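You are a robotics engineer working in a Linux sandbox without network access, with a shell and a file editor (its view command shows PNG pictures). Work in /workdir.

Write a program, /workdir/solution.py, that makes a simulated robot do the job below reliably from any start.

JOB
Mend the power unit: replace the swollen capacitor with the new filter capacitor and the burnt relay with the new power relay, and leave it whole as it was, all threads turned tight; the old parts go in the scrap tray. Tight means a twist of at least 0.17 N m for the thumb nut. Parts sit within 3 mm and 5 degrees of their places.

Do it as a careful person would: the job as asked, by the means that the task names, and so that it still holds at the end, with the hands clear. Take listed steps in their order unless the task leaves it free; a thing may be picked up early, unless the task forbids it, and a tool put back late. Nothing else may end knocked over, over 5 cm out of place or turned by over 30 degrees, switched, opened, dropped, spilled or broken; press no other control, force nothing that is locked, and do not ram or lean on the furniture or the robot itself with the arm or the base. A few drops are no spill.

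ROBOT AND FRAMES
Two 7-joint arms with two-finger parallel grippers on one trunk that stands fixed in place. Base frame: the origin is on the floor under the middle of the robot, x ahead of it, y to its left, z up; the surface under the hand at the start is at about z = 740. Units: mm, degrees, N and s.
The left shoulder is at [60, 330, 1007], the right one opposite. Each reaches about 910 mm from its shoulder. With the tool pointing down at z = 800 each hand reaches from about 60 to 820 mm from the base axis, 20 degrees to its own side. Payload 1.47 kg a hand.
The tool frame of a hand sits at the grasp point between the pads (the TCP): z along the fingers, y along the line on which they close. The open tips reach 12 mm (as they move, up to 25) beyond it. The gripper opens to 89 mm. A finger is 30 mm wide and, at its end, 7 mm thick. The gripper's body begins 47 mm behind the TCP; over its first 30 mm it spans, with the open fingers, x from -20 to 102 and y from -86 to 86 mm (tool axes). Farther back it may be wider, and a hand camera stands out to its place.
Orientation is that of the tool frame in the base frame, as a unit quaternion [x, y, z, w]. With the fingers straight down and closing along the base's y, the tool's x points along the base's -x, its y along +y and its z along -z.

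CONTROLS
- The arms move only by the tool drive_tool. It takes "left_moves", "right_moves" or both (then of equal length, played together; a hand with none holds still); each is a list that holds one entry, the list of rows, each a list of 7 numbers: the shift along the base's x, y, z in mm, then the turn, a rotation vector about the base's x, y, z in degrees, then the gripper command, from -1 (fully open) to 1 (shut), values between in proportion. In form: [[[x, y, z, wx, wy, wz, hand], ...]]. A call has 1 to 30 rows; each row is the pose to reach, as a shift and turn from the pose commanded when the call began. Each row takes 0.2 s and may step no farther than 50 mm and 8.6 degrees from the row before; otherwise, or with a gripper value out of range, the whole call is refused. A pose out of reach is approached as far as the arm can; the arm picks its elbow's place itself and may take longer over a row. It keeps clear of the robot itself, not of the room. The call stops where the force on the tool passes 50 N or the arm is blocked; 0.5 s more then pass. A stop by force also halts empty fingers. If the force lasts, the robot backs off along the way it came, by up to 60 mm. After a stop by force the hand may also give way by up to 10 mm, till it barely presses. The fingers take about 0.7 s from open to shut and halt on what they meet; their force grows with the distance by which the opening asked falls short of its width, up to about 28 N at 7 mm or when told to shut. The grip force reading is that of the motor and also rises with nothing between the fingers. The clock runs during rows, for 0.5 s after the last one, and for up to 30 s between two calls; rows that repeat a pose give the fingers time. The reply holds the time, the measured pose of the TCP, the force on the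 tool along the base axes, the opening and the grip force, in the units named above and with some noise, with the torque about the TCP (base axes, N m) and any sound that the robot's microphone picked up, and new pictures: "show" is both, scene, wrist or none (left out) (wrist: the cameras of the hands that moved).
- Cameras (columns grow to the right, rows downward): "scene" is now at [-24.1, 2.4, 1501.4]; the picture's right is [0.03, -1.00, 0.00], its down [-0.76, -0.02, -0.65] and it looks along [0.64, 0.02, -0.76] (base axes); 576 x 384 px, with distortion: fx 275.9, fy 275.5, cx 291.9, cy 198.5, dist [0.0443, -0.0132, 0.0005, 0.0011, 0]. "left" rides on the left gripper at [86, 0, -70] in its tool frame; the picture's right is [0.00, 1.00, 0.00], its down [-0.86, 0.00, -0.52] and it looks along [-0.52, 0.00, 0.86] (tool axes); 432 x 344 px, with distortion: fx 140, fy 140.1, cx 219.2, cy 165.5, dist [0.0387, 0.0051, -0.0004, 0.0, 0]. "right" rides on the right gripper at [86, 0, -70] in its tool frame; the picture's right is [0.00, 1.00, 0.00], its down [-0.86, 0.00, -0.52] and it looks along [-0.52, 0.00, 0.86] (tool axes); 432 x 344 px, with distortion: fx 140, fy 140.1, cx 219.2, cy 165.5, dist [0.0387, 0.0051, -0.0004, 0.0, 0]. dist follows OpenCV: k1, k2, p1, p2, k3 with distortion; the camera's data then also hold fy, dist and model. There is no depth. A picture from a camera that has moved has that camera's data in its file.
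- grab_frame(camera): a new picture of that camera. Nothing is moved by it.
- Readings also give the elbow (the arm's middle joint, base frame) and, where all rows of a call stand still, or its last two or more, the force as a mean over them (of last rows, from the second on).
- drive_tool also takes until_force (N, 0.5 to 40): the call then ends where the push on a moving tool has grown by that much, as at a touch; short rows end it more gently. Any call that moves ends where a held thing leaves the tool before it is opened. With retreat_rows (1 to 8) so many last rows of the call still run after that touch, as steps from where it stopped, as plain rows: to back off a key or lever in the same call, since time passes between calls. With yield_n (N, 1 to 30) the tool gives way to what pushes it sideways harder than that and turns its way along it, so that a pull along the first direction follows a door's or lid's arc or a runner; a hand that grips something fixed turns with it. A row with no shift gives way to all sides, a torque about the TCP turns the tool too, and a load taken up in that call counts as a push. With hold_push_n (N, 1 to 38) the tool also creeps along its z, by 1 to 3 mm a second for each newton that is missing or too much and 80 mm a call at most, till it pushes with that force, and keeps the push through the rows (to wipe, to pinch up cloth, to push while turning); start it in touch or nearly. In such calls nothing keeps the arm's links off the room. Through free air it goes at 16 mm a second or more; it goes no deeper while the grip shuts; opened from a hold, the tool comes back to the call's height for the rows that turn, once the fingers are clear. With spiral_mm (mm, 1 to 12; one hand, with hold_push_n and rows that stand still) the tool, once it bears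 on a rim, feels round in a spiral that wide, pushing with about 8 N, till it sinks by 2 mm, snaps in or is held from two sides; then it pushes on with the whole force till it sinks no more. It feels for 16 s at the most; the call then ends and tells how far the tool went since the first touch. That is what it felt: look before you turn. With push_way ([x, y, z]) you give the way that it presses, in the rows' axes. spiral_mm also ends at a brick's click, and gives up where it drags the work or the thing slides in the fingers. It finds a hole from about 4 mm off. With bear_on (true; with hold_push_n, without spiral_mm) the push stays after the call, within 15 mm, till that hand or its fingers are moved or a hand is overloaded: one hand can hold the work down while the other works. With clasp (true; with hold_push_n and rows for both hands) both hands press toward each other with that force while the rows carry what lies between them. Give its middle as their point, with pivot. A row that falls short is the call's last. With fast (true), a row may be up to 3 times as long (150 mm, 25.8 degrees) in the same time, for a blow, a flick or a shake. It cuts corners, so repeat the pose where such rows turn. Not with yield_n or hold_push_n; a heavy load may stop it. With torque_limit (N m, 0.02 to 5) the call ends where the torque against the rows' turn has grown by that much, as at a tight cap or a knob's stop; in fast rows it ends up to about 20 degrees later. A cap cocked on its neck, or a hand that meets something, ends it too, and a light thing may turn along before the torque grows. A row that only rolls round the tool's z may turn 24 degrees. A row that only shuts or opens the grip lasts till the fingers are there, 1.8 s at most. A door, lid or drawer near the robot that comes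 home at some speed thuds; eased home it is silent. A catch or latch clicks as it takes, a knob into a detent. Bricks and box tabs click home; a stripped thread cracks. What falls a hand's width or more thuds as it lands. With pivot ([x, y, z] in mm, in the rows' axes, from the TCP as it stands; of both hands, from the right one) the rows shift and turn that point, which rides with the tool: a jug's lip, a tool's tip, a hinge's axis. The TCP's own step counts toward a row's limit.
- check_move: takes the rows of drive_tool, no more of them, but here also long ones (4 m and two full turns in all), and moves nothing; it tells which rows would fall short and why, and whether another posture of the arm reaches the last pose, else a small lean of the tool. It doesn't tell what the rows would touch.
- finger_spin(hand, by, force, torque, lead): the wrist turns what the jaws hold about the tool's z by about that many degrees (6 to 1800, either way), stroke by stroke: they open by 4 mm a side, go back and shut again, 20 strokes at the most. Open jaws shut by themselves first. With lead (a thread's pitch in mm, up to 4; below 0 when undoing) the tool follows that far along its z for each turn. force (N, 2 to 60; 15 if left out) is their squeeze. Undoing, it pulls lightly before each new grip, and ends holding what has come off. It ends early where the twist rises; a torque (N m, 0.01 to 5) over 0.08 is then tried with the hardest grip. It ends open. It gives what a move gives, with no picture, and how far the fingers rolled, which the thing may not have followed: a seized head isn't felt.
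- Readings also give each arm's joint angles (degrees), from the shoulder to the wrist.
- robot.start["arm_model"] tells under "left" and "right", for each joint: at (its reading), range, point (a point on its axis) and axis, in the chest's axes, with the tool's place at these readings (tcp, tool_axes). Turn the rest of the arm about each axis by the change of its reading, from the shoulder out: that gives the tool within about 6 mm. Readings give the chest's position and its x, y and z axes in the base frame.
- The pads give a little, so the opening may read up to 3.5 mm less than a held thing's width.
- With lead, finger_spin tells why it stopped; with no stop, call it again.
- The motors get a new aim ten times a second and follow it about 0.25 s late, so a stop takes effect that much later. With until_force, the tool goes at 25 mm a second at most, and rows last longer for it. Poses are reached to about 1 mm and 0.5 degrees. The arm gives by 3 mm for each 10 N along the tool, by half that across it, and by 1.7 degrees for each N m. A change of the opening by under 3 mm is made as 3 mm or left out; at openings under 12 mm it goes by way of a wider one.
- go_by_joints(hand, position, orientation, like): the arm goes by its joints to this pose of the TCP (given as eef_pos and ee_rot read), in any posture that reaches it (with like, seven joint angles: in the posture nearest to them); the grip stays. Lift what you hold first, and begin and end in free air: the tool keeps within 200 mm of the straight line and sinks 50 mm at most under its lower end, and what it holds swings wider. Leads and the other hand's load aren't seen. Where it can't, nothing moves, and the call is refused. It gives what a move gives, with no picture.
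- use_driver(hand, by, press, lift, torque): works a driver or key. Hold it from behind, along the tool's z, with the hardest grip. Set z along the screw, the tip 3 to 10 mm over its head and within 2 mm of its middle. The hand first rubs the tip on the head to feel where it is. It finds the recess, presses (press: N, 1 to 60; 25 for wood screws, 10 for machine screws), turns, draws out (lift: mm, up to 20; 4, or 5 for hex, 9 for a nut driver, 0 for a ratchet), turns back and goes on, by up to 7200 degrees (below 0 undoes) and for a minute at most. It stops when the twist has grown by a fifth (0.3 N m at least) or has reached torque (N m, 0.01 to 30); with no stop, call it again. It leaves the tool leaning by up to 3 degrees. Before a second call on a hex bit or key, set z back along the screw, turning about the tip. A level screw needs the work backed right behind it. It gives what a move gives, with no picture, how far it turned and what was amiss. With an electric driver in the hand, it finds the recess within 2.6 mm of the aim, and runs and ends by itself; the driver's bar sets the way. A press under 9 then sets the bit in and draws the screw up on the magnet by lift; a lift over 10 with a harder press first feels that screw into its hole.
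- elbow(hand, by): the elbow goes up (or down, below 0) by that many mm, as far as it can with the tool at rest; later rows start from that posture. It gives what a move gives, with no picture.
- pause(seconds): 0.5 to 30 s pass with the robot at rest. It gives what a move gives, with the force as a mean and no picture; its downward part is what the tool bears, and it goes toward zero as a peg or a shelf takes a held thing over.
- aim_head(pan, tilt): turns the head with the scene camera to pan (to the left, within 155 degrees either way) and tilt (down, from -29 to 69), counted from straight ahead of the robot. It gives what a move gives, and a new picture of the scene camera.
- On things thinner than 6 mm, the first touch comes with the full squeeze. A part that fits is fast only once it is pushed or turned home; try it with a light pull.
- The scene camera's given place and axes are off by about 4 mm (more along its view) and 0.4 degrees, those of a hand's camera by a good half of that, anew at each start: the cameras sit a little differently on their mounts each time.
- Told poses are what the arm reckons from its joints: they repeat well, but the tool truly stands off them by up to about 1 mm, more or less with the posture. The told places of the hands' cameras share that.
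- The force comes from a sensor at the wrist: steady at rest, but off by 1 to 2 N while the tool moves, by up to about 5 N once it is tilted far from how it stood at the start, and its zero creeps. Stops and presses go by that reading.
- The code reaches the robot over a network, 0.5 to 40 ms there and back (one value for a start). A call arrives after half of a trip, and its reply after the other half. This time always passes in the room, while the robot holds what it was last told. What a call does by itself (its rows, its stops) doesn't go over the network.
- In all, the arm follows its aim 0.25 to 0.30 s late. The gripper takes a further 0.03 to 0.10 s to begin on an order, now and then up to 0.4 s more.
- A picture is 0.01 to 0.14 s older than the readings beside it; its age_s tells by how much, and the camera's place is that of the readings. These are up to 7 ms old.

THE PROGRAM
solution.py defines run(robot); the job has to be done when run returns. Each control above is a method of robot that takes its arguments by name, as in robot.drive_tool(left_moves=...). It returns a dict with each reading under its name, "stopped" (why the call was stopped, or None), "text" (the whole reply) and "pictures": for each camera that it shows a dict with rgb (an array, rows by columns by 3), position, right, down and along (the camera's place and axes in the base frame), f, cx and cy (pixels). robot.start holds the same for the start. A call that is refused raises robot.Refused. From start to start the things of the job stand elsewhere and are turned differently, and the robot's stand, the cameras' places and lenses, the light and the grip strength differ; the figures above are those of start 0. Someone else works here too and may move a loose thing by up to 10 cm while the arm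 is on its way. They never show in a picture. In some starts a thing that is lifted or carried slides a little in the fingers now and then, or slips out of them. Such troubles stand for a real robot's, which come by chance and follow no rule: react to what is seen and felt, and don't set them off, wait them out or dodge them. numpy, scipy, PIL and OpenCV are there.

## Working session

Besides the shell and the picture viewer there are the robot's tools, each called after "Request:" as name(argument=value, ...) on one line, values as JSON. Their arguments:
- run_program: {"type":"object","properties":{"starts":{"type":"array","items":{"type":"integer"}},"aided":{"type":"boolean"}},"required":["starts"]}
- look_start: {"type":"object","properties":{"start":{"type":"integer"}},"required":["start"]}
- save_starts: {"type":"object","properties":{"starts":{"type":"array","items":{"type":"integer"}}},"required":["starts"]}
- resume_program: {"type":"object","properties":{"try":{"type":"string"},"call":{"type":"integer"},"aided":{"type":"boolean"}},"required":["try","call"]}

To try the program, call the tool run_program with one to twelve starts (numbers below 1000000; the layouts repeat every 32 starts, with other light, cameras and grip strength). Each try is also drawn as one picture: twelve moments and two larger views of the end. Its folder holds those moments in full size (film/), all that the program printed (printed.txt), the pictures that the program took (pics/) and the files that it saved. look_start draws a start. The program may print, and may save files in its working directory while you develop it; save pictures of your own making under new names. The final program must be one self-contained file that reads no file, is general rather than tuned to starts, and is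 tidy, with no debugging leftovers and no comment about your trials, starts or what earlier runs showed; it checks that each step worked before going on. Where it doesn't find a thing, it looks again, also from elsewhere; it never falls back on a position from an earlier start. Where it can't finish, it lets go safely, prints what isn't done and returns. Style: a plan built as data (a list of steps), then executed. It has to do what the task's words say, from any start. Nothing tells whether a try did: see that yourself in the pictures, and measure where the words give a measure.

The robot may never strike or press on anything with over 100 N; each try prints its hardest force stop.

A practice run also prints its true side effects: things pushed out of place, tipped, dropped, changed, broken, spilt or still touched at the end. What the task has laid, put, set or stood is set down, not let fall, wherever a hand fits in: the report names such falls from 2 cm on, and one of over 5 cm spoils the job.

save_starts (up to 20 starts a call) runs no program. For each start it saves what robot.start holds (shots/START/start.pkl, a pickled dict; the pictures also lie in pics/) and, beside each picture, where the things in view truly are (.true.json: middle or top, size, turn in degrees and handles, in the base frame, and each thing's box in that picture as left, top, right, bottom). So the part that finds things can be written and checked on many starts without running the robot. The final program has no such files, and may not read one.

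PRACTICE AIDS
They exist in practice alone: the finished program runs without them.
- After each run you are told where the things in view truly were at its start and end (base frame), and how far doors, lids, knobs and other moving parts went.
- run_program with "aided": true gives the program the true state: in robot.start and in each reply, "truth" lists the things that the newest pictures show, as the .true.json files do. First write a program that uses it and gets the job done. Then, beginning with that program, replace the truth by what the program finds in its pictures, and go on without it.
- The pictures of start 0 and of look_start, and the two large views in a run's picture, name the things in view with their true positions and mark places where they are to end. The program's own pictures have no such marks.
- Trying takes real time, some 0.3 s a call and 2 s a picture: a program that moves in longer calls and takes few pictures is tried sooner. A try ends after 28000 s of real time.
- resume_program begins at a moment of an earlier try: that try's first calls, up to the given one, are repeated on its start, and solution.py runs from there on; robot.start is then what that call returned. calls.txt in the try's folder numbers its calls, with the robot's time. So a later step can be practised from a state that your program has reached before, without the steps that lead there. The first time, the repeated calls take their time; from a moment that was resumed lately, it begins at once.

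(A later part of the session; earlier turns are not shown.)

```bash
cd /workdir; cat dev/src/40_rig.py
```

```text
# ---------------------------------------------------------------- knowing where things are

ON_THE_LEVEL = (3, 3, 0.6, 0.3, 0.3, 5)
ASKEW = (3, 3, 3, 7, 7, 3)
FOUND = 0.75


class Rig:
    """The robot, and what it knows of the things on the table."""

    def __init__(self, robot):
        self.robot, self.reply = robot, robot.start
        self.left, self.right = Arm(self, "left"), Arm(self, "right")
        self.random = np.random.default_rng(0)
        self.table, self.overview, self.taken, self.scrap = None, [], [], np.zeros((0, 3))
        self.unit = unit = Thing("power unit", UNIT, "yellow", 40, UNIT.solids + FITTINGS)
        self.tray = Thing("scrap tray", TRAY, "red", 100, yaws=range(0, 180, 15))
        self.poster = Thing("poster", POSTER, "not table", 100, yaws=range(-40, 41, 10))
        capacitor = dict(extent=(30, 30, 36), unit=unit, home=shift(31, 0, 37), depth=22, pins=PINS, is_round=True)
        relay = dict(extent=(26, 26, 30), unit=unit, home=shift(-31, 0, 37), depth=22, pins=PINS)
        self.pieces = {piece.name: piece for piece in (
            Piece("thumb nut", NUT, "brass", (22, 22, 13), unit, shift(z=83), True, 11, is_round=True),
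            Piece("guard", GUARD, "slotted", (116, 56, 56), unit, shift(z=BASE_TOP), True, 24),
            Piece("swollen capacitor", OLD_CAPACITOR, "brown", fitted=True, **capacitor),
            Piece("burnt relay", OLD_RELAY, "brown", fitted=True, **relay),
            Piece("filter capacitor", CAPACITOR, "blue", fitted=False, **capacitor),
            Piece("power relay", RELAY, "orange", fitted=False, **relay))}
        self.things = [unit, self.tray, self.poster, *self.pieces.values()]

    def call(self, name, **arguments):
        self.reply = getattr(self.robot, name)(**arguments)
        return self.reply["stopped"]

    def check_holds(self):
        for arm in (self.left, self.right):
            piece = arm.held
            if piece and not arm.grips(piece):
                piece.recalled, piece.fell = piece.pose, True
                piece.seen, piece.holder, arm.held = None, None, None
                raise Slipped(f"the {piece.name} slipped out of the {arm.side} hand")

    def room(self):
        """Boxes for the wall on the table's left, the bench on its right and the poster at its back."""
        (front, _), (right, left) = self.table
        poster = self.poster.boxes() or [box(LEVEL, (front + 380, front + 700), (right, left), (0, 1010))]
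        return poster + [box(LEVEL, (-1000, 1500), (left + 40, left + 500), (0, 2200)),
                         box(LEVEL, (front - 220, 1500), (right - 1000, right - 50), (0, 855))]

    def obstacles(self, but=None, floor=CLUTTER):
        """Boxes for the table, with so much clutter on it, and for all that stands there."""
        return [box(LEVEL, *self.table, (TABLE - 40, TABLE + floor))] + [
            each for thing in self.things if thing is not but and not thing.holder for each in thing.boxes()]

    def _settle(self, thing, pose, views, rough=True):
        """Fit a level thing to the views from a rough or a nearly right pose. Gives the pose and a score of up to 2."""
        frame = inv(thing.pose if thing is self.unit and thing.pose is not None else pose)
        others = [each for other in self.things if other is not thing for each in other.boxes(frame)]
        shape = thing.shape + Shape([], [], [], others)
        if rough:
            pose = seek(shape, pose, views, ON_THE_LEVEL, rounds=6)[0]
        if thing.shape is CAPACITOR:
            rolled = pose @ np.array([turn(z=angle) for angle in range(0, 360, 8)])
            rolled = rolled[likeness(shape, rolled, views).argmax()]
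            shape, pose = thing.shape + Shape([], [], [], others).placed(inv(rolled) @ pose), rolled
        pose, share = snap(shape, pose, views, ON_THE_LEVEL)
        sunk = TABLE - 0.5 - carry(pose, shape.edges[:, 0])[:, 2].min()
        return pose, share + likeness(shape, pose, views)[0] - 0.08 * max(sunk, 0) * isinstance(thing, Piece)

    def _masked(self, views, things, above=0.0):
        """The views without what these things hide, as far as they stand out over that level."""
        hulls = [corners(each) for thing in things for each in thing.boxes()]
        return [view.without([hull for hull in hulls if hull[:, 2].max() > above + 1
                              and (carry(inv(view.pose), hull)[:, 2] > 15).all()]) for view in views]

    def _surfaces(self, thing):
        """Where a thing may rest: ranges of x and y, and a level."""
        x, y = self.table
        yield (self.unit.middle[0] + 80, x[1]) if thing is self.poster else x, y, TABLE
        if thing.fell:
            is_scrap = thing.pins and not thing.is_new
            for support in [self.unit, self.pieces["guard"]] + [self.tray] * (not is_scrap):
                if support is not thing and support.pose is not None:
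                    x, y, z = corners(support.boxes()[0]).T
                    yield (x.min(), x.max()), (y.min(), y.max()), z.max()

    def spot(self, thing, views, near=None):
        """Look for a thing in these views, everywhere or near a point. Tells whether it is there."""
        is_piece, tries = isinstance(thing, Piece), []
        others = [other for other in self.things if other is not thing]
        views = self._masked(views, [other for other in others if other.holder])
        rivals = [other for other in others if not other.fitted or thing is not self.unit]
        rests = thing.rests if thing.fell or (is_piece and thing.pins) else thing.rests[:1]
        for x, y, level in self._surfaces(thing):
            if near is not None:
                x, y = (np.clip((at - 135, at + 135), *ends) for at, ends in zip(near, (x, y)))
            unhidden = self._masked(views, rivals, level)
            for rest in rests:
                count = 6 if len(rests) == 1 else 2 if abs(rest[2, 2]) > 0.7 else 4
                tries += search(thing, rest, count, unhidden, x, y, level)
        if thing.fell:
            tries += [raised(thing.place, by) for by in (0, 6)]
        fits = [self._settle(thing, pose, views) for pose in tries]
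        if is_piece and fits:
            best = sorted(fits, key=lambda fit: -fit[1])[:5 if len(rests) > 1 else 2]
            spread = (thing.size / 9, thing.size / 9, 2, 0, 0, 400 / thing.size)
            fits += [self._settle(thing, trace(thing.shape, pose, views, spread), views, False) for pose, _ in best]
        if thing.fell:
            best, _ = max(fits, key=lambda fit: fit[1])
            fits += [self._settle(thing, pose, views, False) for pose in thing.look_alikes(best)]
        if thing.pose is not None:
            thing.recalled = thing.pose
            last = thing.pose if is_piece else flat(*thing.pose[:2, 3], yaw=heading(thing.pose[:3, 0]))
            fits += [self._settle(thing, shift(x, y) @ last, views, False) for x, y in circle(2, 5)]
            fits += [self._settle(thing, pose, views) for pose in thing.look_alikes(last)]
            fits += [self._settle(thing, trace(thing.shape, last, views, (5, 5, 0, 0, 0, 3)), views, False)]
        if thing.shape is GUARD and thing.pose is not None:  # From many sides it looks much the same either way up.
            fits = [(pose, score + 0.07 * (pose[:3, 2] @ thing.pose[:3, 2] > 0.7)) for pose, score in fits]
        pose, score = max(fits, key=lambda fit: fit[1], default=(None, 0.0))
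        if score <= FOUND:
            thing.seen = None
            return False
        if thing.shape is GUARD and pose[:3, 0] @ thing.recalled[:3, 0] < 0:
            pose = pose @ turn(z=180)
        thing.seen = pose
        if thing.fell and pose[2, 2] > 0.95 and np.linalg.norm((pose - thing.place)[:3, 3] * (1, 1, 0.4)) < 6:
            thing.fitted = True
        return True

    def refine_by_sockets(self, view):
        """Correct the unit's place by its empty sockets alone."""
        views = self._masked([view], [piece for piece in self.pieces.values() if piece.holder or piece.fitted])
        pose, share = snap(SOCKETS + Shape([], [], [], UNIT.solids), self.unit.pose, views, (1.5, 1.5, 0, 0, 0, 0))
        if share > 0.6:
            self.unit.seen = pose

    def regrip(self, arm, view):
        """Measure how the piece sits in the hand, where it may have slid."""
        piece = arm.held
        piece.grip = inv(arm.pose) @ self.held_pose(piece, view)

    def held_pose(self, piece, *views):
        """The pose of a held piece, which may have slid or tipped. Views from the other hand come second."""
        across = 0.4 if len(views) == 1 else 1.5
        return trace(piece.shape, piece.pose, views, (5, across, 5, 0.6, 7, 0.6), piece.holder.pose)

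    def on_table(self, x, y, z=0.0):
        """The point that lies so far from the middle of the table's front edge."""
        (front, _), sides = self.table
        return np.array([front + x, np.mean(sides) + y, TABLE + z])

    def inland(self, points):
        """How far these points are from the nearest edge of the table."""
        low, high = np.array(self.table).T
        return np.minimum(points[..., :2] - low, high - points[..., :2]).min(-1)

    def home(self, arm):
        """The pose in which a hand is out of the way and overlooks the table."""
        return over(*self.on_table(0, 200 if arm is self.left else -330, 320))

    def park(self, arm):
        if not arm.held and arm.width < OPEN - 3:
            arm.open()
        if not arm.parked:
            arm.travel(self.home(arm))

    def overviews(self):
        """Views of the whole table: first from where the hands park, then from elsewhere."""
        for arm in (self.right, self.left):
            self.park(arm)
        self.overview = [self.left.look(), self.right.look()]
        yield self.overview
        for forward, outward, yaw in ((150, -120, 0), (200, 0, 50), (280, -100, -50), (-60, -100, 0)):
            for arm, side in ((self.left, 1), (self.right, -1)):
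                pose = shift(forward, side * outward, -20) @ self.home(arm) @ turn(z=side * yaw)
                if arm.hand_gap([pose], self.room()) > 15 and arm.reaches(pose):
                    arm.travel(pose)
                    yield [arm.look()]
                    self.park(arm)

    def look_at(self, arm, point, distance, yaws=range(0, 360, 45)):
        """Go and take a picture of a point from close by. Gives the view, or None if the hand can't get there."""
        boxes, poses = self.room() + self.obstacles(), []
        for lean in (0, LEAN):
            above = shift(*point) @ turn(y=-lean) @ shift(z=distance)
            poses += sorted((above @ over(0, 0, 0, yaw) @ shift(x=back) for back in (0, 50) for yaw in yaws),
                            key=lambda pose: np.linalg.norm(rotvec(pose @ inv(arm.aim))) + 2 * apart(pose, above))
        self.park(arm.other)
        for pose in poses:
            if arm.hand_gap([pose], boxes) > 12 and arm.reaches(pose):
                if not arm.held:
                    arm.open()
                arm.travel(pose)
                return arm.look()
        return None

    def _close_views(self, x, y):
        """Views of a spot on the table from opposite sides."""
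        for yaws in ((0, 45, -45), (180, 135, -135), (90, -90)):
            arms = (self.left, self.right) if y > self.unit.middle[1] - 150 else (self.right, self.left)
            view = next(filter(None, (self.look_at(arm, (x, y, TABLE), 180, yaws) for arm in arms)), None)
            if view:
                yield [view]

    def find(self, thing):
        """Make sure that the thing's place is known. Look where it last was, then everywhere, then round the unit."""
        if thing is not self.unit:
            self.find(self.unit)
        if thing.pose is not None:
            return
        searches = [self.overviews()]
        if thing is not self.unit and thing.recalled is not None:
            searches = [self._close_views(*thing.recalled[:2, 3]), *searches, self._close_views(*self.unit.middle[:2])]
        if not any(self.spot(thing, views) for views in itertools.chain(*searches)):
            raise Failed(f"the {thing.name} is nowhere to be seen")

    def measure(self, thing, view):
        """Measure a thing's pose in a close view. Tells how far off it was."""
        before = thing.middle
        if not self.spot(thing, [view], before):
            raise Slipped(f"the {thing.name} isn't where it was")
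        off = float(np.linalg.norm(thing.middle - before))
        if isinstance(thing, Piece) and (thing.is_new or thing.fell) and not thing.fitted:
            thing.close_views = thing.close_views[-1:] * (off < 15) + [view]
            thing.seen = trace(thing.shape, thing.seen, thing.close_views, ASKEW)
        return off

    def inspect(self, arm, thing, distance=125.0):
        """Go and measure a thing from close by. Gives the view, or None if the hand can't get there."""
        self.find(thing)
        view = self.look_at(arm, thing.middle, distance)
        if view:
            self.measure(thing, view)
        return view

    def free_poses(self, piece, wish, yaws):
        """Poses in which the piece would rest on bare table with room round it, the most wished for first."""
        (front, back), (right, left) = self.table
        points, found = grid((front + 10, back), (right + 10, left - 10), TABLE, 5), []
        bare = np.max([view.shows("table", points) for view in self.overview], 0) > 0.1
        bare &= distance_to(self.obstacles(piece, floor=-30) + self.room() + self.taken, points + 8 * UP) > 8
        middle, half = piece.bounds[0]
        for rank, yaw in enumerate(yaws):
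            pose, footprint = piece.resting(0, 0, TABLE, yaw), np.zeros((45, 45), np.uint8)
            outline = corners(Box(pose @ middle, np.maximum(half + 14, 40)))[:, 1::-1] / 5 + 22
            cv2.fillConvexPoly(footprint, cv2.convexHull(outline.round().astype(np.int32)), 1)
            roomy = cv2.erode(bare.astype(np.uint8), footprint, borderType=cv2.BORDER_CONSTANT, borderValue=0)
            spare = 5 * cv2.distanceTransform(roomy, cv2.DIST_L2, 3)[::3, ::3]
            found += [(np.linalg.norm(spot - wish) + 15 * rank - 6 * min(extra, 30), shift(*spot) @ pose)
                      for spot, extra in zip(points[::3, ::3, :2][spare > 0], spare[spare > 0])]
        return [pose for _, pose in sorted(found, key=lambda each: each[0])]
```

```bash
cd /workdir; cat dev/src/50_skills.py
```

```text
# ---------------------------------------------------------------- picking up and setting down

STAND_OFF = 55.0
HOVER = TABLE + 160.0


def withdraw(arm):
    """Let go of anything that isn't properly held, and back away from the work."""
    if arm.held:
        return arm.move(arm.above(arm.aim), step=8)
    if arm.command > 0.9:
        arm.open(min(arm.width + 16, OPEN))
    near = arm.hand_gap([arm.aim], arm.rig.obstacles()) < 25 or apart(arm.aim, arm.other.aim) < 120
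    back = arm.aim @ shift(z=-50 * near)
    return arm.move(back, raised(back, max(HOVER - back[2, 3], 0)), step=15)


def onward(piece):
    """The tool pose over the piece's place to which it is carried for use, as a list."""
    return [raised(piece.place, 60) @ piece.head_grasp()]


def choose_grasp(rig, arm, piece, purpose):
    """The handiest grasp that has room and is in reach: its tool pose, opening and purpose; or None."""
    boxes, found = rig.room() + rig.obstacles(piece, floor=0), []

    def cost(grasp):
        return grasp[0] + 0.05 * np.linalg.norm(rotvec(grasp[1] @ inv(FINGERS_DOWN)))

    for _, tool in sorted(piece.grasps(purpose), key=cost):
        way = [tool @ shift(z=-back) for back in (STAND_OFF, STAND_OFF / 2, 0)]
        opening = next((piece.width + play for play in (24, 18, 12)
                        if arm.hand_gap(way, boxes, piece.width + play) > 1), None)
        if opening:
            found.append((tool, opening, purpose) if arm.reaches(*way, width=opening) else None)
            goes_on = purpose == "use" and piece.is_round and not piece.pins
            if len(found) > 25 or found[-1] and (not goes_on or arm.reaches(*way, *onward(piece))):
                break
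    return found[-1] or next(filter(None, found), None) if found else None


def pick_up(rig, arm, piece, purposes):
    """Lift a loose piece, whose pose is known, for the first of these purposes for which the hand can get at it."""
    for _ in range(7):
        grasp = next(filter(None, (choose_grasp(rig, arm, piece, purpose) for purpose in purposes)), None)
        if piece.fitted or not grasp:
            return
        tool, opening, purpose = grasp
        ready = tool @ shift(z=-STAND_OFF)
        if apart(ready, arm.aim) < 8 and np.linalg.norm(rotvec(ready @ inv(arm.aim))) < 10:
            break
        arm.open(opening)
        arm.travel(ready, [tool], onward(piece) * (not piece.pins))
        rig.measure(piece, arm.look())
    else:
        raise Slipped(f"the {piece.name} can't be made out well enough")
    arm.go(ready)
    short = arm.feel(tool)
    if short > 0.7 * piece.span(piece.top):
        raise Slipped(f"the {arm.side} hand met something on its way to the {piece.name}")
    arm.shut()
    if not arm.grips(piece):
        raise Slipped(f"the {arm.side} hand missed the {piece.name}")
    arm.hold(piece, purpose=purpose if short < 7 else "move")  # A shallow hold will only do for laying it better.
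    arm.go(arm.above(arm.aim), step=8)
    if piece.is_new:
        rig.regrip(arm, arm.look())


def drag_clear(rig, piece):
    """Draw a piece away from what hems it in, with the shut fingers of either hand on its top."""
    middle, half = piece.middle, piece.span(piece.top) / 2
    top = middle + UP * (half + piece.pins * (piece.top[2] < -0.5) + tip_reach(0))
    boxes = rig.room() + rig.obstacles(piece, floor=0)
    walls = [each for each in boxes if corners(each)[:, 2].max() > middle[2] - half + 6]

    def room(bearing):
        spots = middle + np.outer((8, 20, 35), turn(z=bearing)[:3, 0])
        return np.minimum(distance_to(walls, spots), rig.inland(spots)).sum()

    for bearing in sorted(range(0, 360, 15), key=room, reverse=True)[:5]:
        for arm, lean, ahead, yaw in itertools.product((rig.left, rig.right), (0, LEAN), (-8, 0, 5), (0, 180, 90, -90)):
            way = turn(z=bearing)[:3, 0]
            start = shift(*top + ahead * way) @ turn(y=-lean) @ over(0, 0, 0, bearing + yaw)
            poses = [raised(start, 40), start, shift(*36 * way) @ start]
            if arm.hand_gap(poses, boxes, 0) > 1 and arm.reaches(*poses, width=0):
                rig.park(arm.other)
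                arm.shut()
                arm.travel(poses[0], poses[1:])
                if arm.feel(raised(start, -10), force=2, step=3):
                    arm.move(shift(*36 * way) @ arm.aim, step=3, hold_push_n=2, push_way=[0, 0, -1])
                return arm.go(raised(arm.aim, 40), step=8)
    raise Slipped(f"neither hand can get at the {piece.name}")


def set_down(rig, arm, pose):
    """Lower the held piece to this pose till it rests, let go and lift the hand."""
    piece = arm.held
    tool = pose @ inv(piece.grip)
    arm.travel(arm.above(tool), [tool])
    if not 2 < arm.feel(raised(tool, -16), force=3, step=3) < 27:
        rig.taken.append(box(pose, (-10, 10), (-10, 10), (-20, 20)))
        arm.go(arm.above(arm.aim), step=8)
        rig.regrip(arm, arm.look())
        raise Slipped(f"the {piece.name} didn't come to rest where it should")
    arm.move(arm.pose)
    arm.open(piece.width + 16)
    arm.go(raised(arm.aim, 70), step=15)


def lay_aside(rig, arm, wish=(100, 50), yaw=0, turns=(0, 30, -30, 60, -60, 90, -90, 120, -120, 150, -150, 180)):
    """Set the held piece down on bare table near the wished spot, at this yaw or else one of these turns off it.

    At yaw 0 it is as on the unit or, if it lies, has the end by which it is taken next toward the robot.
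    """
    piece = arm.held
    boxes = rig.room() + rig.obstacles(floor=-7 if piece.purpose == "tip" else -2)
    ahead = (1, 0, 0) if abs(piece.up[2]) > 0.5 else UP if piece.pins else -UP
    ahead = heading(piece.resting(0, 0, 0, 0)[:3, :3] @ ahead)
    poses = rig.free_poses(piece, rig.on_table(*wish)[:2], [yaw + each - ahead for each in turns])
    for is_open_to, choice in ((arm.leads_through, poses[:90:2]), (arm.reaches, poses[:600:3] + poses[600::23])):
        for pose in choice:
            way = [raised(pose, up) @ inv(piece.grip) for up in (70, 0)]
            if arm.hand_gap(way, boxes, piece.width + 16) > 1 and is_open_to(*way):
                return set_down(rig, arm, pose)
    raise Failed(f"there is no free spot for the {piece.name}")


def approach(rig, arm, thing, tool_for, height):
    """Bring a hand over its place at a thing, and measure the thing and the hand's load from there. Gives the view."""
    rig.park(arm.other)
    for _ in range(4):
        rig.find(thing)
        tool = tool_for()
        swings = [shift(*tool[:3, 3]) @ turn(z=yaw) @ shift(*-tool[:3, 3]) @ tool for yaw in (-15, 15)]
        arm.travel(arm.above(raised(tool, height)), [tool], swings)
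        view = arm.look()
        if arm.held:
            rig.regrip(arm, view)
        if rig.measure(thing, view) < 10:
            return view
    raise Slipped(f"the {thing.name} can't be made out well enough")


def take_out(rig, arm, piece):
    """Grip a piece that sits on the unit, spin it loose if it is the nut, and draw it straight up."""
    def tool():
        return piece.place @ piece.head_grasp()

    arm.open()
    approach(rig, arm, rig.unit, tool, 55)
    arm.open(piece.width + 20)
    arm.go(raised(tool(), piece.depth + 12))
    if arm.feel(tool()) > 3:
        raise Slipped(f"the {arm.side} hand met something on its way to the {piece.name}")
    arm.shut()
    if not arm.grips(piece):
        piece.seen, piece.fitted = None, not piece.fell
        raise Slipped(f"the {arm.side} hand missed the {piece.name}")
    if piece.name == "thumb nut" and not any("come off" in arm.spin(by=-1800, lead=-0.5) for _ in range(8)):
        raise Slipped("the thumb nut doesn't come off")
    arm.hold(piece, arm.pose @ inv(piece.head_grasp()))
    arm.go(raised(arm.aim, 14), step=3)
    arm.go(arm.above(arm.aim), step=8)


def fetch(rig, arm, piece):
    """Get a piece into this hand for use. If the hand can't take it as it lies, lay it better first."""
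    for yaw in (0, 0, 90, -90, 180, 0):
        rig.find(piece)
        for hand, purposes in ((arm, ("use", "tip", "move")), (arm.other, ("tip", "move"))):
            if not (piece.holder or piece.fitted) and rig.inspect(hand, piece):
                pick_up(rig, hand, piece, purposes)
        if piece.fitted:
            return take_out(rig, rig.right if piece.pins else rig.left, piece)
        if not piece.holder:
            drag_clear(rig, piece)
        elif piece.purpose == "use":
            return None
        else:
            lay_aside(rig, piece.holder, (100, 50 if arm is rig.left else -250), yaw)
    raise Slipped(f"the {piece.name} won't come to lie well")


# ---------------------------------------------------------------- from hand to hand

def taking_pose(part, pose):
    """The right hand's pose for taking the offered part by its head, as deep as the left hand allows; or None."""
    left = part.holder
    theirs, ours = hand_balls(part.width), np.vstack([hand_balls(part.width + play) for play in (0, 10, 22)])
    for depth in np.arange(21.0, 9.0, -0.5):
        tool = pose @ part.head_grasp(depth)
        between = np.linalg.norm(carry(tool, ours[:, :3])[:, None] - carry(left.pose, theirs[:, :3]), axis=-1)
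        if (between - ours[:, 3:] - theirs[:, 3]).min() > 2:
            return tool
    return None


def offer(rig, part, angles, preferred=()):
    """Hold the part low with its head toward the right hand, which must be able to take it at any of these angles."""
    left, right = rig.left, rig.right
    level = turn(x=180) @ aligning(-part.grip[:3, 2], (1, 0, 0))
    level = shift(*-carry(level @ part.grip, part.bounds[0].pose[:3, 3])) @ level
    choice = itertools.product((55, 75, 100, 130, 170), (120, 100), (-30, 30, -90, 90), (90, 70, 110, 50), (35, 20))
    tools = [shift(*rig.on_table(x, y, z)) @ turn(z=bearing) @ turn(y=dip) @ level for z, x, y, bearing, dip in choice]
    for tool in [*preferred, *tools]:
        ways = [[tool @ part.grip @ turn(z=angle) @ part.head_grasp(depth) for depth in (-15, 21)] for angle in angles]
        if (right.hand_gap(sum(ways, []), rig.obstacles(floor=0), part.width + 22) > 8
                and left.fits([tool, tool @ shift(z=-50)], 8, floor=LOW_CLUTTER)
                and all(right.reaches(*way, width=part.width + 22) for way in ways)):
            if tool is not left.aim:
                rig.park(right)
                left.travel(tool, [tool @ shift(z=-50)])
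            return right.open(part.width + 22)
    raise Slipped(f"there is no room to pass the {part.name} from hand to hand")


def read_key(rig, part, views):
    """Turn the held part's frame so that its key mark is at -y. Tells whether the last view shows that mark."""
    pose = rig.held_pose(part, *views) if len(views) > 1 else part.pose
    angle = (read_stripe if part.is_round else read_label)(views[-1], pose)
    if angle is not None and part.is_round:
        fine, _ = snap(part.shape, pose @ turn(z=angle), views[-1:], (0.3, 0.3, 0.1, 0.1, 0.1, 5), pose)
        angle = rotvec(inv(pose) @ fine)[2]
    if angle is not None:
        part.grip = part.grip @ turn(z=angle)
    return angle is not None


def find_key(rig, part):
    """Look at the offered part from here and there till its key mark shows. Gives the last view of each hand."""
    views = [rig.left.look()]
    rig.regrip(rig.left, views[0])
    if part.is_round:
        angles = (60, -60, 120, -120, 180, 0, 90, -90, 150, -150, 30, -30)
        viewpoints = [over(0, 0, part.length + 40, 90 + angle) for angle in angles]
    else:
        viewpoints = [turn(z=angle) @ part.head_grasp(depth) for depth in (-15, -35) for angle in (0, 90, -90, 180)]
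    viewpoints = (part.pose @ each for each in viewpoints if rig.right.fits([part.pose @ each], 8))
    while not read_key(rig, part, views):
        viewpoint = next(viewpoints, None)
        if viewpoint is None:
            part.purpose = "move"
            raise Slipped(f"the {part.name}'s key mark can't be made out")
        rig.right.travel(viewpoint)
        views[1:] = [rig.right.look()]
    return views


def hand_over(rig, part):
    """The right hand takes the part from the left one by its head, with the key mark under one finger."""
    left, right = rig.left, rig.right
    offer(rig, part, (0, 90, 180, 270))
    views = find_key(rig, part)
    offer(rig, part, (0,), preferred=[left.aim])
    if apart(views[0].tool, left.pose) > 3:
        views = [left.look()]
    right.travel(part.pose @ part.head_grasp(-15), [part.pose @ part.head_grasp(21)], onward(part))
    if apart(views[-1].tool, right.pose) > 3:
        views[1:] = [right.look()]
    pose = rig.held_pose(part, *views)
    tool = taking_pose(part, pose)
    if tool is None:
        withdraw(right)
        rig.park(right)
        lay_aside(rig, left)
        raise Slipped(f"too little of the {part.name} stands out of the left hand")
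    right.go(shift(*26 * pose[:3, 2]) @ tool)
    if right.feel(tool) > 3:
        raise Slipped(f"the right hand met something on its way to the {part.name}")
    right.shut()
    if not right.grips(part):
        raise Slipped(f"the right hand missed the {part.name}")
    left.open(part.width + 22)
    right.hold(part, pose)
    left.go(left.aim @ shift(z=-50))
    rig.park(left)


# ---------------------------------------------------------------- fitting pieces to the unit

LIGHT_PUSH = dict(hold_push_n=4, push_way=[0, 0, -1])


class Seating:
    """Feeling a held piece into its place. Offsets are (x, y, yaw) from that place; heights are over the seat."""

    def __init__(self, rig, piece):
        arm = piece.holder
        self.arm, self.piece = arm, piece
        view = approach(rig, arm, rig.unit, lambda: self.tool(0), 35 if piece.pins else 20)
        if piece.pins:
            rig.refine_by_sockets(view)
        if self.height > 45:
            arm.go(self.tool(self.height))
            arm.go(self.tool(25), step=10)
            rig.regrip(arm, arm.look())
        self.zero, self.slack, self.clear, self.offset = arm.steady_force(), arm.torque, 17.0, (0, 0, 0)

    def tool(self, height, offset=(0, 0, 0)):
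        x, y, yaw = offset
        return self.piece.place @ flat(x, y, height, yaw) @ inv(self.piece.grip)

    @property
    def height(self):
        return (self.piece.pose - self.piece.place)[2, 3]

    @property
    def yaw(self):
        return rotvec(inv(self.piece.place) @ self.piece.pose)[2]

    def turned(self, by):
        """The tool's aim, turned about the piece's upright axis."""
        axis = shift(*self.piece.pose[:3, 3])
        return axis @ turn(z=by) @ inv(axis) @ self.arm.aim

    def touch(self, offset):
        """Come down at this offset till the piece bears on something with a light push. Gives its height."""
        lifted = raised(self.arm.aim, max(self.clear - self.height, 0))
        self.arm.move(lifted, self.tool(self.clear, offset), step=8)
        if not self.arm.feel(self.tool(-4, offset), force=3, step=2) or self.height > 15:
            raise Slipped(f"the {self.piece.name} didn't meet the unit where it should")
        if not self.piece.pins:
            self.arm.move(self.arm.aim, hold=5, **LIGHT_PUSH)
        self.clear = max(self.height + 4, 11)
        return self.height

    def sweep(self, yaw):
        """Turn the piece toward this yaw under a light push. Gives the yaw at which it catches, or None."""
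        turns = np.linspace(0, yaw - self.yaw, int(abs(yaw - self.yaw) / 1.25) + 2)[1:]
        stopped = self.arm.move(*map(self.turned, turns), torque_limit=0.06, **LIGHT_PUSH)
        self.arm.rig.check_holds()
        return self.yaw if stopped else None

    def let_go(self):
        self.arm.move(self.arm.pose)
        self.arm.open(self.piece.width + 16)
        self.piece.fitted = True
        self.arm.go(at_height(self.arm.aim, HOVER), step=15)


def find_slots(seating):
    """Turn a part to and fro on its socket, here and there, till its pins are caught from both sides."""
    swing = 20 if seating.piece.is_round else 6
    for x, y in ((0, 0), (2, 0), (-2, 0), (0, 1.6), (0, -1.6), (4, 0), (-4, 0)):
        seating.touch((x, y, swing / 2))
        low, high = seating.sweep(-swing), seating.sweep(swing)
        if low is None and high is not None:
            low = seating.sweep(-swing)
        if None not in (low, high) and high - low < 10:
            return seating.arm.move(seating.turned((low + high) / 2 - seating.yaw), hold=2)
    raise Slipped(f"the {seating.piece.name} found no way into its socket")


def plug(rig, part):
    """Feel the part's pins into the socket, push it home and try it with a light pull."""
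    seating, arm = Seating(rig, part), part.holder
    part.purpose = "move"  # Should this fail, the part is laid down and taken afresh.
    find_slots(seating)
    entered = seating.height
    for _ in range(24):
        force, twist = arm.force - seating.zero, (arm.torque - seating.slack)[2]
        if "snap" in str(rig.reply.get("heard")) or force[2] > 32:
            break
        arm.move(shift(*0.3 * force[:2], -1.5) @ seating.turned(10 * twist), hold=2)
    seated = seating.height
    arm.move(raised(arm.pose, 2.5), step=3, hold=3)
    if seated > entered - 4.5 or seating.height > seated + 2:
        raise Slipped(f"the {part.name} didn't snap home")
    seating.let_go()


def thread_on_stud(seating, step):
    """Touch the stud's top beside the piece's hole, then feel about till the piece sinks lower than that."""
    top = seating.touch((0, 5, 0))
    for x, y in sorted(grid((-3, 4), (-2, 3), 0, 1).reshape(-1, 3)[:, :2], key=lambda at: at @ (at * (1, 1.5))):
        if seating.touch((step * x, step * y, 0)) < top - 1:
            return step * x, step * y
    raise Slipped(f"the {seating.piece.name} found no way onto the stud")


def cover(rig, guard):
    """Feel the guard over the stud, then turn it a little till it drops over its pegs."""
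    seating = Seating(rig, guard)
    x, y = thread_on_stud(seating, 1.6)
    for yaw in (1.5, -1.5, 3, -3, 4.5, -4.5, None):
        if seating.height < 2:
            return seating.let_go()
        if yaw:
            seating.clear = seating.height + 2
            seating.touch((x, y, yaw))
    raise Slipped("the guard won't go down over its pegs")


# The nut is tight at 0.17 N m; this leaves a margin for the noise of the wrist's sensor.
FIRM_TWIST = 0.215


def bears_twist(arm, nut):
    """Turn the nut on slowly, and tell whether it comes to bear a firm twist.

    The turn is a long one, since the fingers slip from corner to corner of the nut before they bite.
    """
    start, slack = arm.aim, arm.torque[2]
    arm.shut()
    limit = max(FIRM_TWIST + slack - arm.torque[2], 0.05)
    stopped = arm.grips(nut) and arm.move(*[start @ turn(z=2.0 * row) for row in range(1, 25)], torque_limit=limit)
    arm.open(nut.width + 16)
    arm.go(start)
    return "torque grew" in str(stopped)


def tighten(arm, nut):
    """Run the nut down its thread, and make sure that it is down and tight."""
    if not any("twist" in arm.spin(by=1800, lead=1, torque=FIRM_TWIST) for _ in range(6)):
        raise Slipped("the thumb nut doesn't take its thread")
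    if (arm.pose - nut.place @ nut.head_grasp())[2, 3] > 2:
        raise Slipped("the thumb nut jams before it is down")
    arm.go(raised(arm.aim, 1))
    if not any(bears_twist(arm, nut) for _ in range(5)):
        raise Failed("the fingers slip on it before it is tight")
```

```bash
cd /workdir; cat dev/src/90_plan.py; cat dev/quick.py dev/dbg.py dev/lg.sh dev/brief.sh dev/build.sh
```

```text
# ---------------------------------------------------------------- the steps of the job

def survey(rig):
    """Find the table, then the unit and all that stands round it."""
    arms = (rig.left, rig.right)
    if not rig.table:
        rig.table = find_table([arm.view_of(rig.robot.start["pictures"][arm.side]) for arm in arms])
    for nudge in (shift(z=-40), shift(x=60), shift(x=-120)):
        if not rig.table:
            rig.right.go(nudge @ rig.right.aim)
            rig.table = find_table([arm.look() for arm in arms])
    if not rig.table:
        raise Failed("the table is nowhere to be seen")
    needed = [thing for thing in rig.things if not thing.fitted]
    for views in rig.overviews():
        for thing in needed:
            if thing.pose is None and (thing is rig.unit or rig.unit.pose is not None):
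                rig.spot(thing, views)
        if all(thing.pose is not None for thing in needed if thing is not rig.poster):
            return
    raise Failed("not to be seen: " + ", ".join(thing.name for thing in needed if thing.pose is None))


def take_off(rig, arm, piece):
    """Take the nut or the guard off the unit, and stand it on the table."""
    rig.find(piece)
    if piece.holder or distance_to(rig.unit.boxes(), corners(piece.boxes()[0])).min() < 15:
        fetch(rig, arm, piece)
        wish, turns = ((95, -45), (0, 180)) if piece.is_round else ((85, -150), (0, -45, -90, 45))
        lay_aside(rig, arm, wish, turns=turns)


def pull(rig, arm, part):
    """Pull an old part from its socket."""
    if part.fitted:
        take_out(rig, arm, part)


def tray_has_gained(rig, arm):
    """Look into the tray, and tell whether there is more scrap in it than at the last look."""
    view, points = rig.inspect(arm, rig.tray, 150), grid((-60, 61), (-45, 46), 18, 3)
    if not view:
        raise Slipped("the scrap tray is out of reach")
    scrap = points[view.shows("brown", carry(rig.tray.pose, points)) > 0.3]
    if len(scrap) < len(rig.scrap) + 30:
        return False
    rig.scrap = scrap
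    return True


def spot_in_tray(rig, arm):
    """The pose in which the held part would rest in the tray, as far from other scrap as the hand has room."""
    part, tray, boxes = arm.held, rig.tray.pose, rig.room() + rig.obstacles(floor=-5)
    spots = grid((-36, 37), (-18, 19), 0, 9).reshape(-1, 3)
    room = np.linalg.norm(spots[:, None, :2] - rig.scrap[:, :2], axis=-1)
    room = np.sort(np.c_[room, np.full((len(spots), 4), 45)], 1)[:, 3]
    along = wrap(heading(tray[:3, 0]) - heading(-arm.pose[:3, 0]), 180)
    for spot in spots[np.argsort(0.2 * np.linalg.norm(spots, axis=1) - room)]:
        for yaw in (along, wrap(along + 90, 180)):
            pose = part.resting(*carry(tray, spot)[:2], TABLE + TRAY_FLOOR, yaw)
            way = [raised(pose, up) @ inv(part.grip) for up in (70, 2)]
            if arm.hand_gap(way, boxes, part.width + 16) > 0 and arm.reaches(*way):
                return pose
    raise Slipped("there is no free spot in the scrap tray")


def discard(rig, arm, part):
    """Set an old part down on a free spot in the tray."""
    if part.pose is None and tray_has_gained(rig, arm):
        return
    fetch(rig, arm, part)
    approach(rig, arm, rig.tray, lambda: spot_in_tray(rig, arm) @ inv(part.grip), 30)
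    set_down(rig, arm, spot_in_tray(rig, arm))
    part.seen = None
    if not tray_has_gained(rig, arm):
        raise Slipped(f"the {part.name} isn't in the scrap tray")


def renew(rig, arm, part):
    """Plug a new part into its socket."""
    fetch(rig, arm.other, part)
    if part.holder is not arm:
        hand_over(rig, part)
    plug(rig, part)


def put_back(rig, arm, guard):
    """Put the guard back over the parts."""
    fetch(rig, arm, guard)
    cover(rig, guard)


def screw_on(rig, arm, nut):
    """Start the nut on its stud and turn it tight."""
    fetch(rig, arm, nut)
    nut.grip = nut.grip @ turn(z=heading(nut.grip[1, :3]) - 90)
    thread_on_stud(Seating(rig, nut), 2.2)
    centred = nut.pose @ nut.head_grasp()
    nut.holder, nut.fitted, arm.held = None, True, None
    if np.linalg.norm((centred - arm.pose)[:2, 3]) > 2:
        arm.open(nut.width + 10)
        arm.go(centred, step=5)
    tighten(arm, nut)
    arm.go(at_height(arm.aim, HOVER), step=15)


def stand_clear(rig):
    for arm in (rig.right, rig.left):
        rig.park(arm)


# The steps after a vital one can't be taken unless it has worked.
Step = namedtuple("Step", "what action hand piece vital", defaults=[None, None, True])
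PLAN = [
    Step("find the unit, the tray and the new parts", survey),
    Step("take the thumb nut off", take_off, "left", "thumb nut"),
    Step("take the guard off", take_off, "left", "guard"),
    Step("pull the swollen capacitor", pull, "right", "swollen capacitor"),
    Step("put the swollen capacitor in the scrap tray", discard, "right", "swollen capacitor", vital=False),
    Step("plug in the filter capacitor", renew, "right", "filter capacitor"),
    Step("pull the burnt relay", pull, "right", "burnt relay"),
    Step("put the burnt relay in the scrap tray", discard, "right", "burnt relay", vital=False),
    Step("plug in the power relay", renew, "right", "power relay"),
    Step("put the guard back", put_back, "left", "guard"),
    Step("screw the thumb nut tight", screw_on, "left", "thumb nut"),
    Step("take the hands clear", stand_clear),
]
ATTEMPTS = 6


def carry_out(rig, step):
    """Do a step. Each attempt goes on from what the one before has left."""
    arguments = (getattr(rig, step.hand), rig.pieces[step.piece]) if step.piece else ()
    rig.left.barred, rig.right.barred = [], []
    for _ in range(ATTEMPTS):
        try:
            return step.action(rig, *arguments)
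        except Slipped as trouble:
            print(f"{step.what}: {trouble}")
            for arm in (rig.right, rig.left):
                withdraw(arm)
    raise Failed(f"{ATTEMPTS} attempts went wrong")


def let_go_safely(rig):
    """Set down whatever the hands hold, on a free spot or else right where they are, and take them away."""
    for arm, last_resort in itertools.product((rig.right, rig.left), (False, False, True)):
        try:
            withdraw(arm)
            if arm.held and last_resort:
                arm.feel(at_height(arm.aim, TABLE), force=3)
                arm.open(arm.width + 16)
                withdraw(arm)
            elif arm.held:
                lay_aside(rig, arm)
            rig.park(arm)
        except (Slipped, Failed) as trouble:
            print(f"clearing the {arm.side} hand: {trouble}")


def run(robot):
    rig, undone = Rig(robot), list(PLAN)
    for step in PLAN:
        try:
            carry_out(rig, step)
            undone.remove(step)
        except Failed as trouble:
            print(f"Can't {step.what}: {trouble}.")
            if rig.table:
                let_go_safely(rig)
            if step.vital:
                break
    print("Not done: " + "; ".join(step.what for step in undone) if undone else "The power unit is mended.")

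_spin = Arm.spin
def _spin2(s, **o):
    if o["by"] < 0 and not _D.get("spun"):
        _D["spun"] = 1; w = s.width; op = 1 - 2 * 34 / OPEN; k = s.side + "_moves"
        room = s.rig.reply[s.side + " joints allow a turn about the tool's z of"]; lo, hi = max(min(room) + 20, -156), min(max(room) - 20, 156)
        print("   room", room)
        def rows(a, b, z0, z1, g):
            n = int(np.ceil(abs(b - a) / 23.5)); return [(a + (b - a) * i / n, z0 + (z1 - z0) * i / n, g) for i in range(1, n + 1)] + [(b, z1, g)]
        def play(rs, a0, z0):
            r = s.rig.call("drive_tool", **{k: [[[0, 0, z - z0, 0, 0, float(wrap(-(a - a0))), g] for a, z, g in rs]]})
            if r: print("   quick stop", r)
        play([(0, 0, op)] + rows(0, hi, 0, 0, op), 0, 0); z = 0; n = int(1700 // (hi - lo))
        for i in range(n):
            dz = (hi - lo) / 360
            play([(hi, z, 1)] + rows(hi, lo, z, z + dz, 1), hi, z); z += dz
            play([(lo, z, op)] + rows(lo, hi if i < n - 1 else 0, z, z, op), lo, z)
        s.aim = s.pose; s.command = op
    return _spin(s, **o)
Arm.spin = _spin2
def tighten(arm, nut):
    arm.spin(by=150, lead=1)


# ================= DEV LOGGING =================
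import pickle, time, traceback, sys, builtins
_log = open("log.txt", "w", buffering=1)
def print(*a, **k):
    builtins.print(*a, file=_log)
    if isinstance(a[0], str) and not a[0].startswith(("[", " ", "=")): builtins.print(*a)
np.set_printoptions(precision=1, suppress=True, linewidth=200)
_D = dict(n=0, calls=0, truth={}, fits=[])
_NAMES = {"guard": "vented guard"}
def _t(rig): return "[%d %.0fs]" % (_D["calls"], rig.reply["time_s"])
_call = Rig.call
def _call2(s, name, **kw):
    try: r = _call(s, name, **kw); _D["calls"] += 1
    except s.robot.Refused as e:
        print(_t(s), "REFUSED", name, e, getattr(s, kw.get("hand", "left")).joints, {k: np.array(v) for k, v in kw.items() if k != "hand"}); raise
    a = s.left if kw.get("hand") == "left" or "left_moves" in kw else s.right
    if "path" in _D and a.held: _D["path"].append(a.held.middle)
    ex = {k: v for k, v in s.reply.items() if 'joints allow' not in k and not k.startswith(('left_', 'right_', 'hardest', 'stops so', 'chest', 'head', 'time', 'text', 'pictures', 'truth', 'stopped', 'arm_model'))}
    if ex or (r and 'force on the tool changed' not in r and 'torque grew' not in r): print(_t(s), name, str(ex)[:150], str(r)[:110], 'z %.1f w %.1f' % (a.pose[2, 3], a.width))
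    return r
Rig.call = _call2
def _slim(rig): return {k: v for k, v in rig.reply.items() if k not in ("pictures", "text")}
def _state(rig):
    return dict(reply=_slim(rig), table=rig.table, scrap=rig.scrap, taken=[tuple(b) for b in rig.taken], calls=_D["calls"],
                things={t.name: (t.seen, t.fitted, t.holder and t.holder.side, getattr(t, "grip", None)) for t in rig.things},
                more={t.name: {k: getattr(t, k, None) for k in ("recalled", "fell", "purpose", "up")} for t in rig.things},
                arms={a.side: (a.aim, a.command, a.mounts) for a in (rig.left, rig.right)}, overview=[getattr(v, "raw", None) for v in rig.overview], n=_D["n"], start=_D["start"])
_wd = withdraw
def withdraw(arm):
    if arm.side == "right": pickle.dump(_state(arm.rig), open("trouble%03d.pkl" % _D["calls"], "wb"))
    _wd(arm)
def _look(s):
    s.rest(1)
    rep = s.rig.robot.grab_frame(camera=s.side); _D["calls"] += 1
    _D["truth"] = {t['name']: t for t in rep.get('truth', [])}; _D["n"] += 1
    n = len(s.mounts); v = s.view_of(rep["pictures"][s.side]); v.n = _D["n"]; v.raw = (rep["pictures"][s.side], v.tool, v.width, inv(v.tool) @ v.pose)
    if len(s.mounts) > n: print("   mount", s.side, (inv(NOMINAL_MOUNT) @ s.mounts[-1][0])[:3, 3], "%.2f" % s.mounts[-1][1])
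    pickle.dump(dict(reply=_slim(s.rig), pic=rep["pictures"][s.side], truth=_D["truth"], tool=s.pose, w=s.width, side=s.side, mount=inv(v.tool) @ v.pose, table=s.rig.table, call=_D["calls"],
                     state={t.name: (t.pose, t.fitted, t.holder and t.holder.side) for t in s.rig.things}, other=s.other.pose, full=dict(_state(s.rig), overview=None)), open("v%03d.pkl" % v.n, "wb"))
    return v
Arm.look = _look
def _err(thing, pose, axes=LEVEL):
    t = _D["truth"].get(_NAMES.get(thing.name, thing.name))
    if pose is None: return "none"
    c = carry(pose, (0, 0, (thing.length - thing.pins) / 2) if isinstance(thing, Piece) else (0, 0, 45 if 'unit' in thing.name else 11))
    lies = abs(pose[2, 2]) < 0.7
    yaw = heading(-pose[:3, 2]) if lies else heading(pose[:3, 0]) - 90 * ('tray' not in thing.name)
    out = "at %s yaw %.1f tilt %.0f" % (c, yaw, np.degrees(np.arccos(np.clip(pose[2, 2], -1, 1))))
    if t: out += " ERR %s yaw %.1f (tilt %s)" % ((c - t['centre']) @ axes[:3, :3], wrap(yaw - t['yaw']), t['tilt'])
    return out
_settle = Rig._settle
def _settle2(s, thing, pose, views, *a, **k):
    r = _settle(s, thing, pose, views, *a, **k); _D["fits"].append(round(float(r[1]), 2)); return r
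Rig._settle = _settle2
_spot = Rig.spot
def _spot2(s, thing, views, *a, **k):
    _D["fits"] = []; t = time.process_time(); r = _spot(s, thing, views, *a, **k)
    print(_t(s), "v%d" % getattr(views[-1], 'n', 0), "spot", thing.name, _err(thing, thing.seen), sorted(_D["fits"])[::-1][:3], "%.1fs" % (time.process_time() - t))
    pickle.dump((thing.name, thing.seen), open("f%03d_%s.pkl" % (getattr(views[-1], 'n', 0), thing.name[:7].replace(' ', '_')), "wb")); return r
Rig.spot = _spot2
_held = Rig.held_pose
def _held2(s, piece, *views):
    r = _held(s, piece, *views); ax = piece.holder.pose; view = views[-1]
    print(_t(s), "v%d" % view.n, "held", piece.name, "moved", (carry(r, piece.shape.middle) - carry(piece.pose, piece.shape.middle)) @ ax[:3, :3], rotvec(r @ inv(piece.pose)) @ ax[:3, :3], "ERR" + _err(piece, r, ax).partition("ERR")[2])
    pickle.dump((piece.name, r), open("f%03d_%s.pkl" % (view.n, piece.name[:7].replace(' ', '_')), "wb")); return r
Rig.held_pose = _held2
_rk = read_key
def read_key(rig, part, views):
    g = part.grip; r = _rk(rig, part, views); print("   key", r, "%.1f" % rotvec(inv(g) @ part.grip)[2]); return r
def _srep(s, what):
    p = inv(s.piece.place) @ s.piece.pose; t = [t for t in s.arm.rig.reply.get("truth", []) if t["name"] == _NAMES.get(s.piece.name, s.piece.name)]
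    print("  ", _t(s.arm.rig), what, "xyh", p[:3, 3], "rot", rotvec(p), "F", s.arm.force - s.zero, "T", np.round(1000 * (s.arm.torque - s.slack)), t and (t[0]["centre"], t[0]["yaw"], t[0]["tilt"]))
_tc = Seating.touch
def _tc2(s, o):
    r = _tc(s, o); _srep(s, "touch %s" % np.array(o, float)); return r
Seating.touch = _tc2
_sw = Seating.sweep
def _sw2(s, o):
    r = _sw(s, o); _srep(s, "sweep %s -> %s" % (o, r and round(r, 1))); return r
Seating.sweep = _sw2
_tn = Seating.turned
def _tn2(s, by):
    if sys._getframe(1).f_code.co_name == "plug": _srep(s, "push")
    return _tn(s, by)
Seating.turned = _tn2
_rs = Rig.refine_by_sockets
def _rs2(s, v):
    u = s.unit.pose; _rs(s, v); print("   sockets", (s.unit.pose - u)[:3, 3])
Rig.refine_by_sockets = _rs2
_lg = Seating.let_go
def _lg2(s):
    _srep(s, "let go"); _lg(s)
Seating.let_go = _lg2
_shut = Arm.shut
def _shut2(s):
    r = _shut(s); print(_t(s.rig), "shut", s.side, r, "grip", s._reading("gripper_force"), s.force); return r
Arm.shut = _shut2
_co = carry_out
def carry_out(rig, step):
    pickle.dump(_state(rig), open("step%02d.pkl" % PLAN.index(step), "wb"))
    t = time.time(); print("==", step.what, _t(rig)); _co(rig, step); print("   real %.0fs" % (time.time() - t))
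_tv = Arm.travel
def _tv2(s, *a, **k):
    _D["path"] = []; c = _D["calls"]
    try: _tv(s, *a, **k)
    finally:
        P = np.array(_D.pop("path"))
        if len(P) and _D["calls"] - c > 1: print("   carried in", _D["calls"] - c, "calls: least x over edge %.0f, top %.0f" % (P[:, 0].min() - s.rig.table[0][0], P[:, 2].max() - TABLE))
Arm.travel = _tv2
_pu = pick_up
def pick_up(rig, arm, piece, purposes):
    _pu(rig, arm, piece, purposes); print("   pick", arm.side, piece.holder and (piece.purpose, rotvec(inv(arm.aim) @ FINGERS_DOWN)))
_fl = Arm.feel
def _fl2(s, *a, **k):
    r = _fl(s, *a, **k)
    if sys._getframe(1).f_code.co_name != "touch" and r: print("   feel", sys._getframe(1).f_code.co_name, "short %.1f" % r)
    return r
Arm.feel = _fl2
_ms = Rig.measure
def _ms2(s, thing, view):
    r = _ms(s, thing, view)
    if getattr(thing, "close_views", None): print("   traced", _err(thing, thing.seen))
    return r
Rig.measure = _ms2
_mv = Arm.move
def _mv2(s, *g, **k):
    t0 = s.torque; r = _mv(s, *g, **k)
    if "torque_limit" in k and "hold_push_n" not in k: print("   tight test", r and r[:60], t0 * 1000, s.torque * 1000)
    return r
Arm.move = _mv2
_thg = tray_has_gained
def tray_has_gained(rig, arm):
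    n = len(rig.scrap); r = _thg(rig, arm); print("   tray", n, len(rig.scrap), r); return r
_run = run
def run(robot):
    _D["start"] = {k: v for k, v in robot.start.items() if k != "pictures"}
    try: _run(robot)
    except Exception: print(traceback.format_exc())
#!/bin/bash
# usage: lg.sh RUN [extra grep -v pattern]
for r in /workdir/runs/$1*; do echo "#### $r"; grep -v "mount\| push \|real \|${2:-zzzz}" $r/log.txt | sed 's/filter capacitor/cap/; s/power //; s/the commanded pose.*one//; s/ (tilt \([0-9]*\))/ t\1/; s/  */ /g' | cut -c1-190; done
#!/bin/bash
# one line per notable event
for r in /workdir/runs/$1*; do echo "#### ${r##*/} $(grep -c . $r/log.txt) | keyF $(grep -c 'key False' $r/log.txt) touches $(grep -c ' touch ' $r/log.txt) spots $(grep -c ' spot ' $r/log.txt) minscore $(grep ' spot ' $r/log.txt | grep -v poster | sed 's/.*\[\([0-9.]*\)[],].*/\1/' | sort -n | head -2 | tr '\n' ' ') | $(grep -o 'pick [a-z]* (.[a-z]*' $r/log.txt | sed "s/pick //; s/ ('/:/" | tr '\n' ' ')"
grep "REFUSED\|Trace\|Error\| none \|drive_tool\|go_by\|^[A-Za-z]" $r/log.txt | grep -v "'pop'\|'snap'\|is mended" | cut -c1-170; done
#!/bin/bash
cd /workdir; cat dev/src/*.py "$@" > solution.py; python3 -c "import ast;ast.parse(open('solution.py').read())"
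```

```bash
cd /workdir; dev/lg.sh 043_start225 | awk '/plug in the filter/{f=1} f' | head -120; ls runs/043_start225 | head -30
```

```text
calls.txt
f002_filter_.pkl
f002_poster.pkl
f002_power_r.pkl
f002_power_u.pkl
f002_scrap_t.pkl
f003_power_u.pkl
f004_power_u.pkl
f005_power_u.pkl
f006_scrap_t.pkl
f006_swollen.pkl
f007_scrap_t.pkl
f008_filter_.pkl
f009_filter_.pkl
f010_filter_.pkl
f011_filter_.pkl
f012_filter_.pkl
f013_filter_.pkl
f014_filter_.pkl
f015_filter_.pkl
f016_filter_.pkl
f017_filter_.pkl
f018_filter_.pkl
f019_filter_.pkl
f020_filter_.pkl
f021_filter_.pkl
f022_filter_.pkl
f023_filter_.pkl
f024_filter_.pkl
f025_filter_.pkl
```

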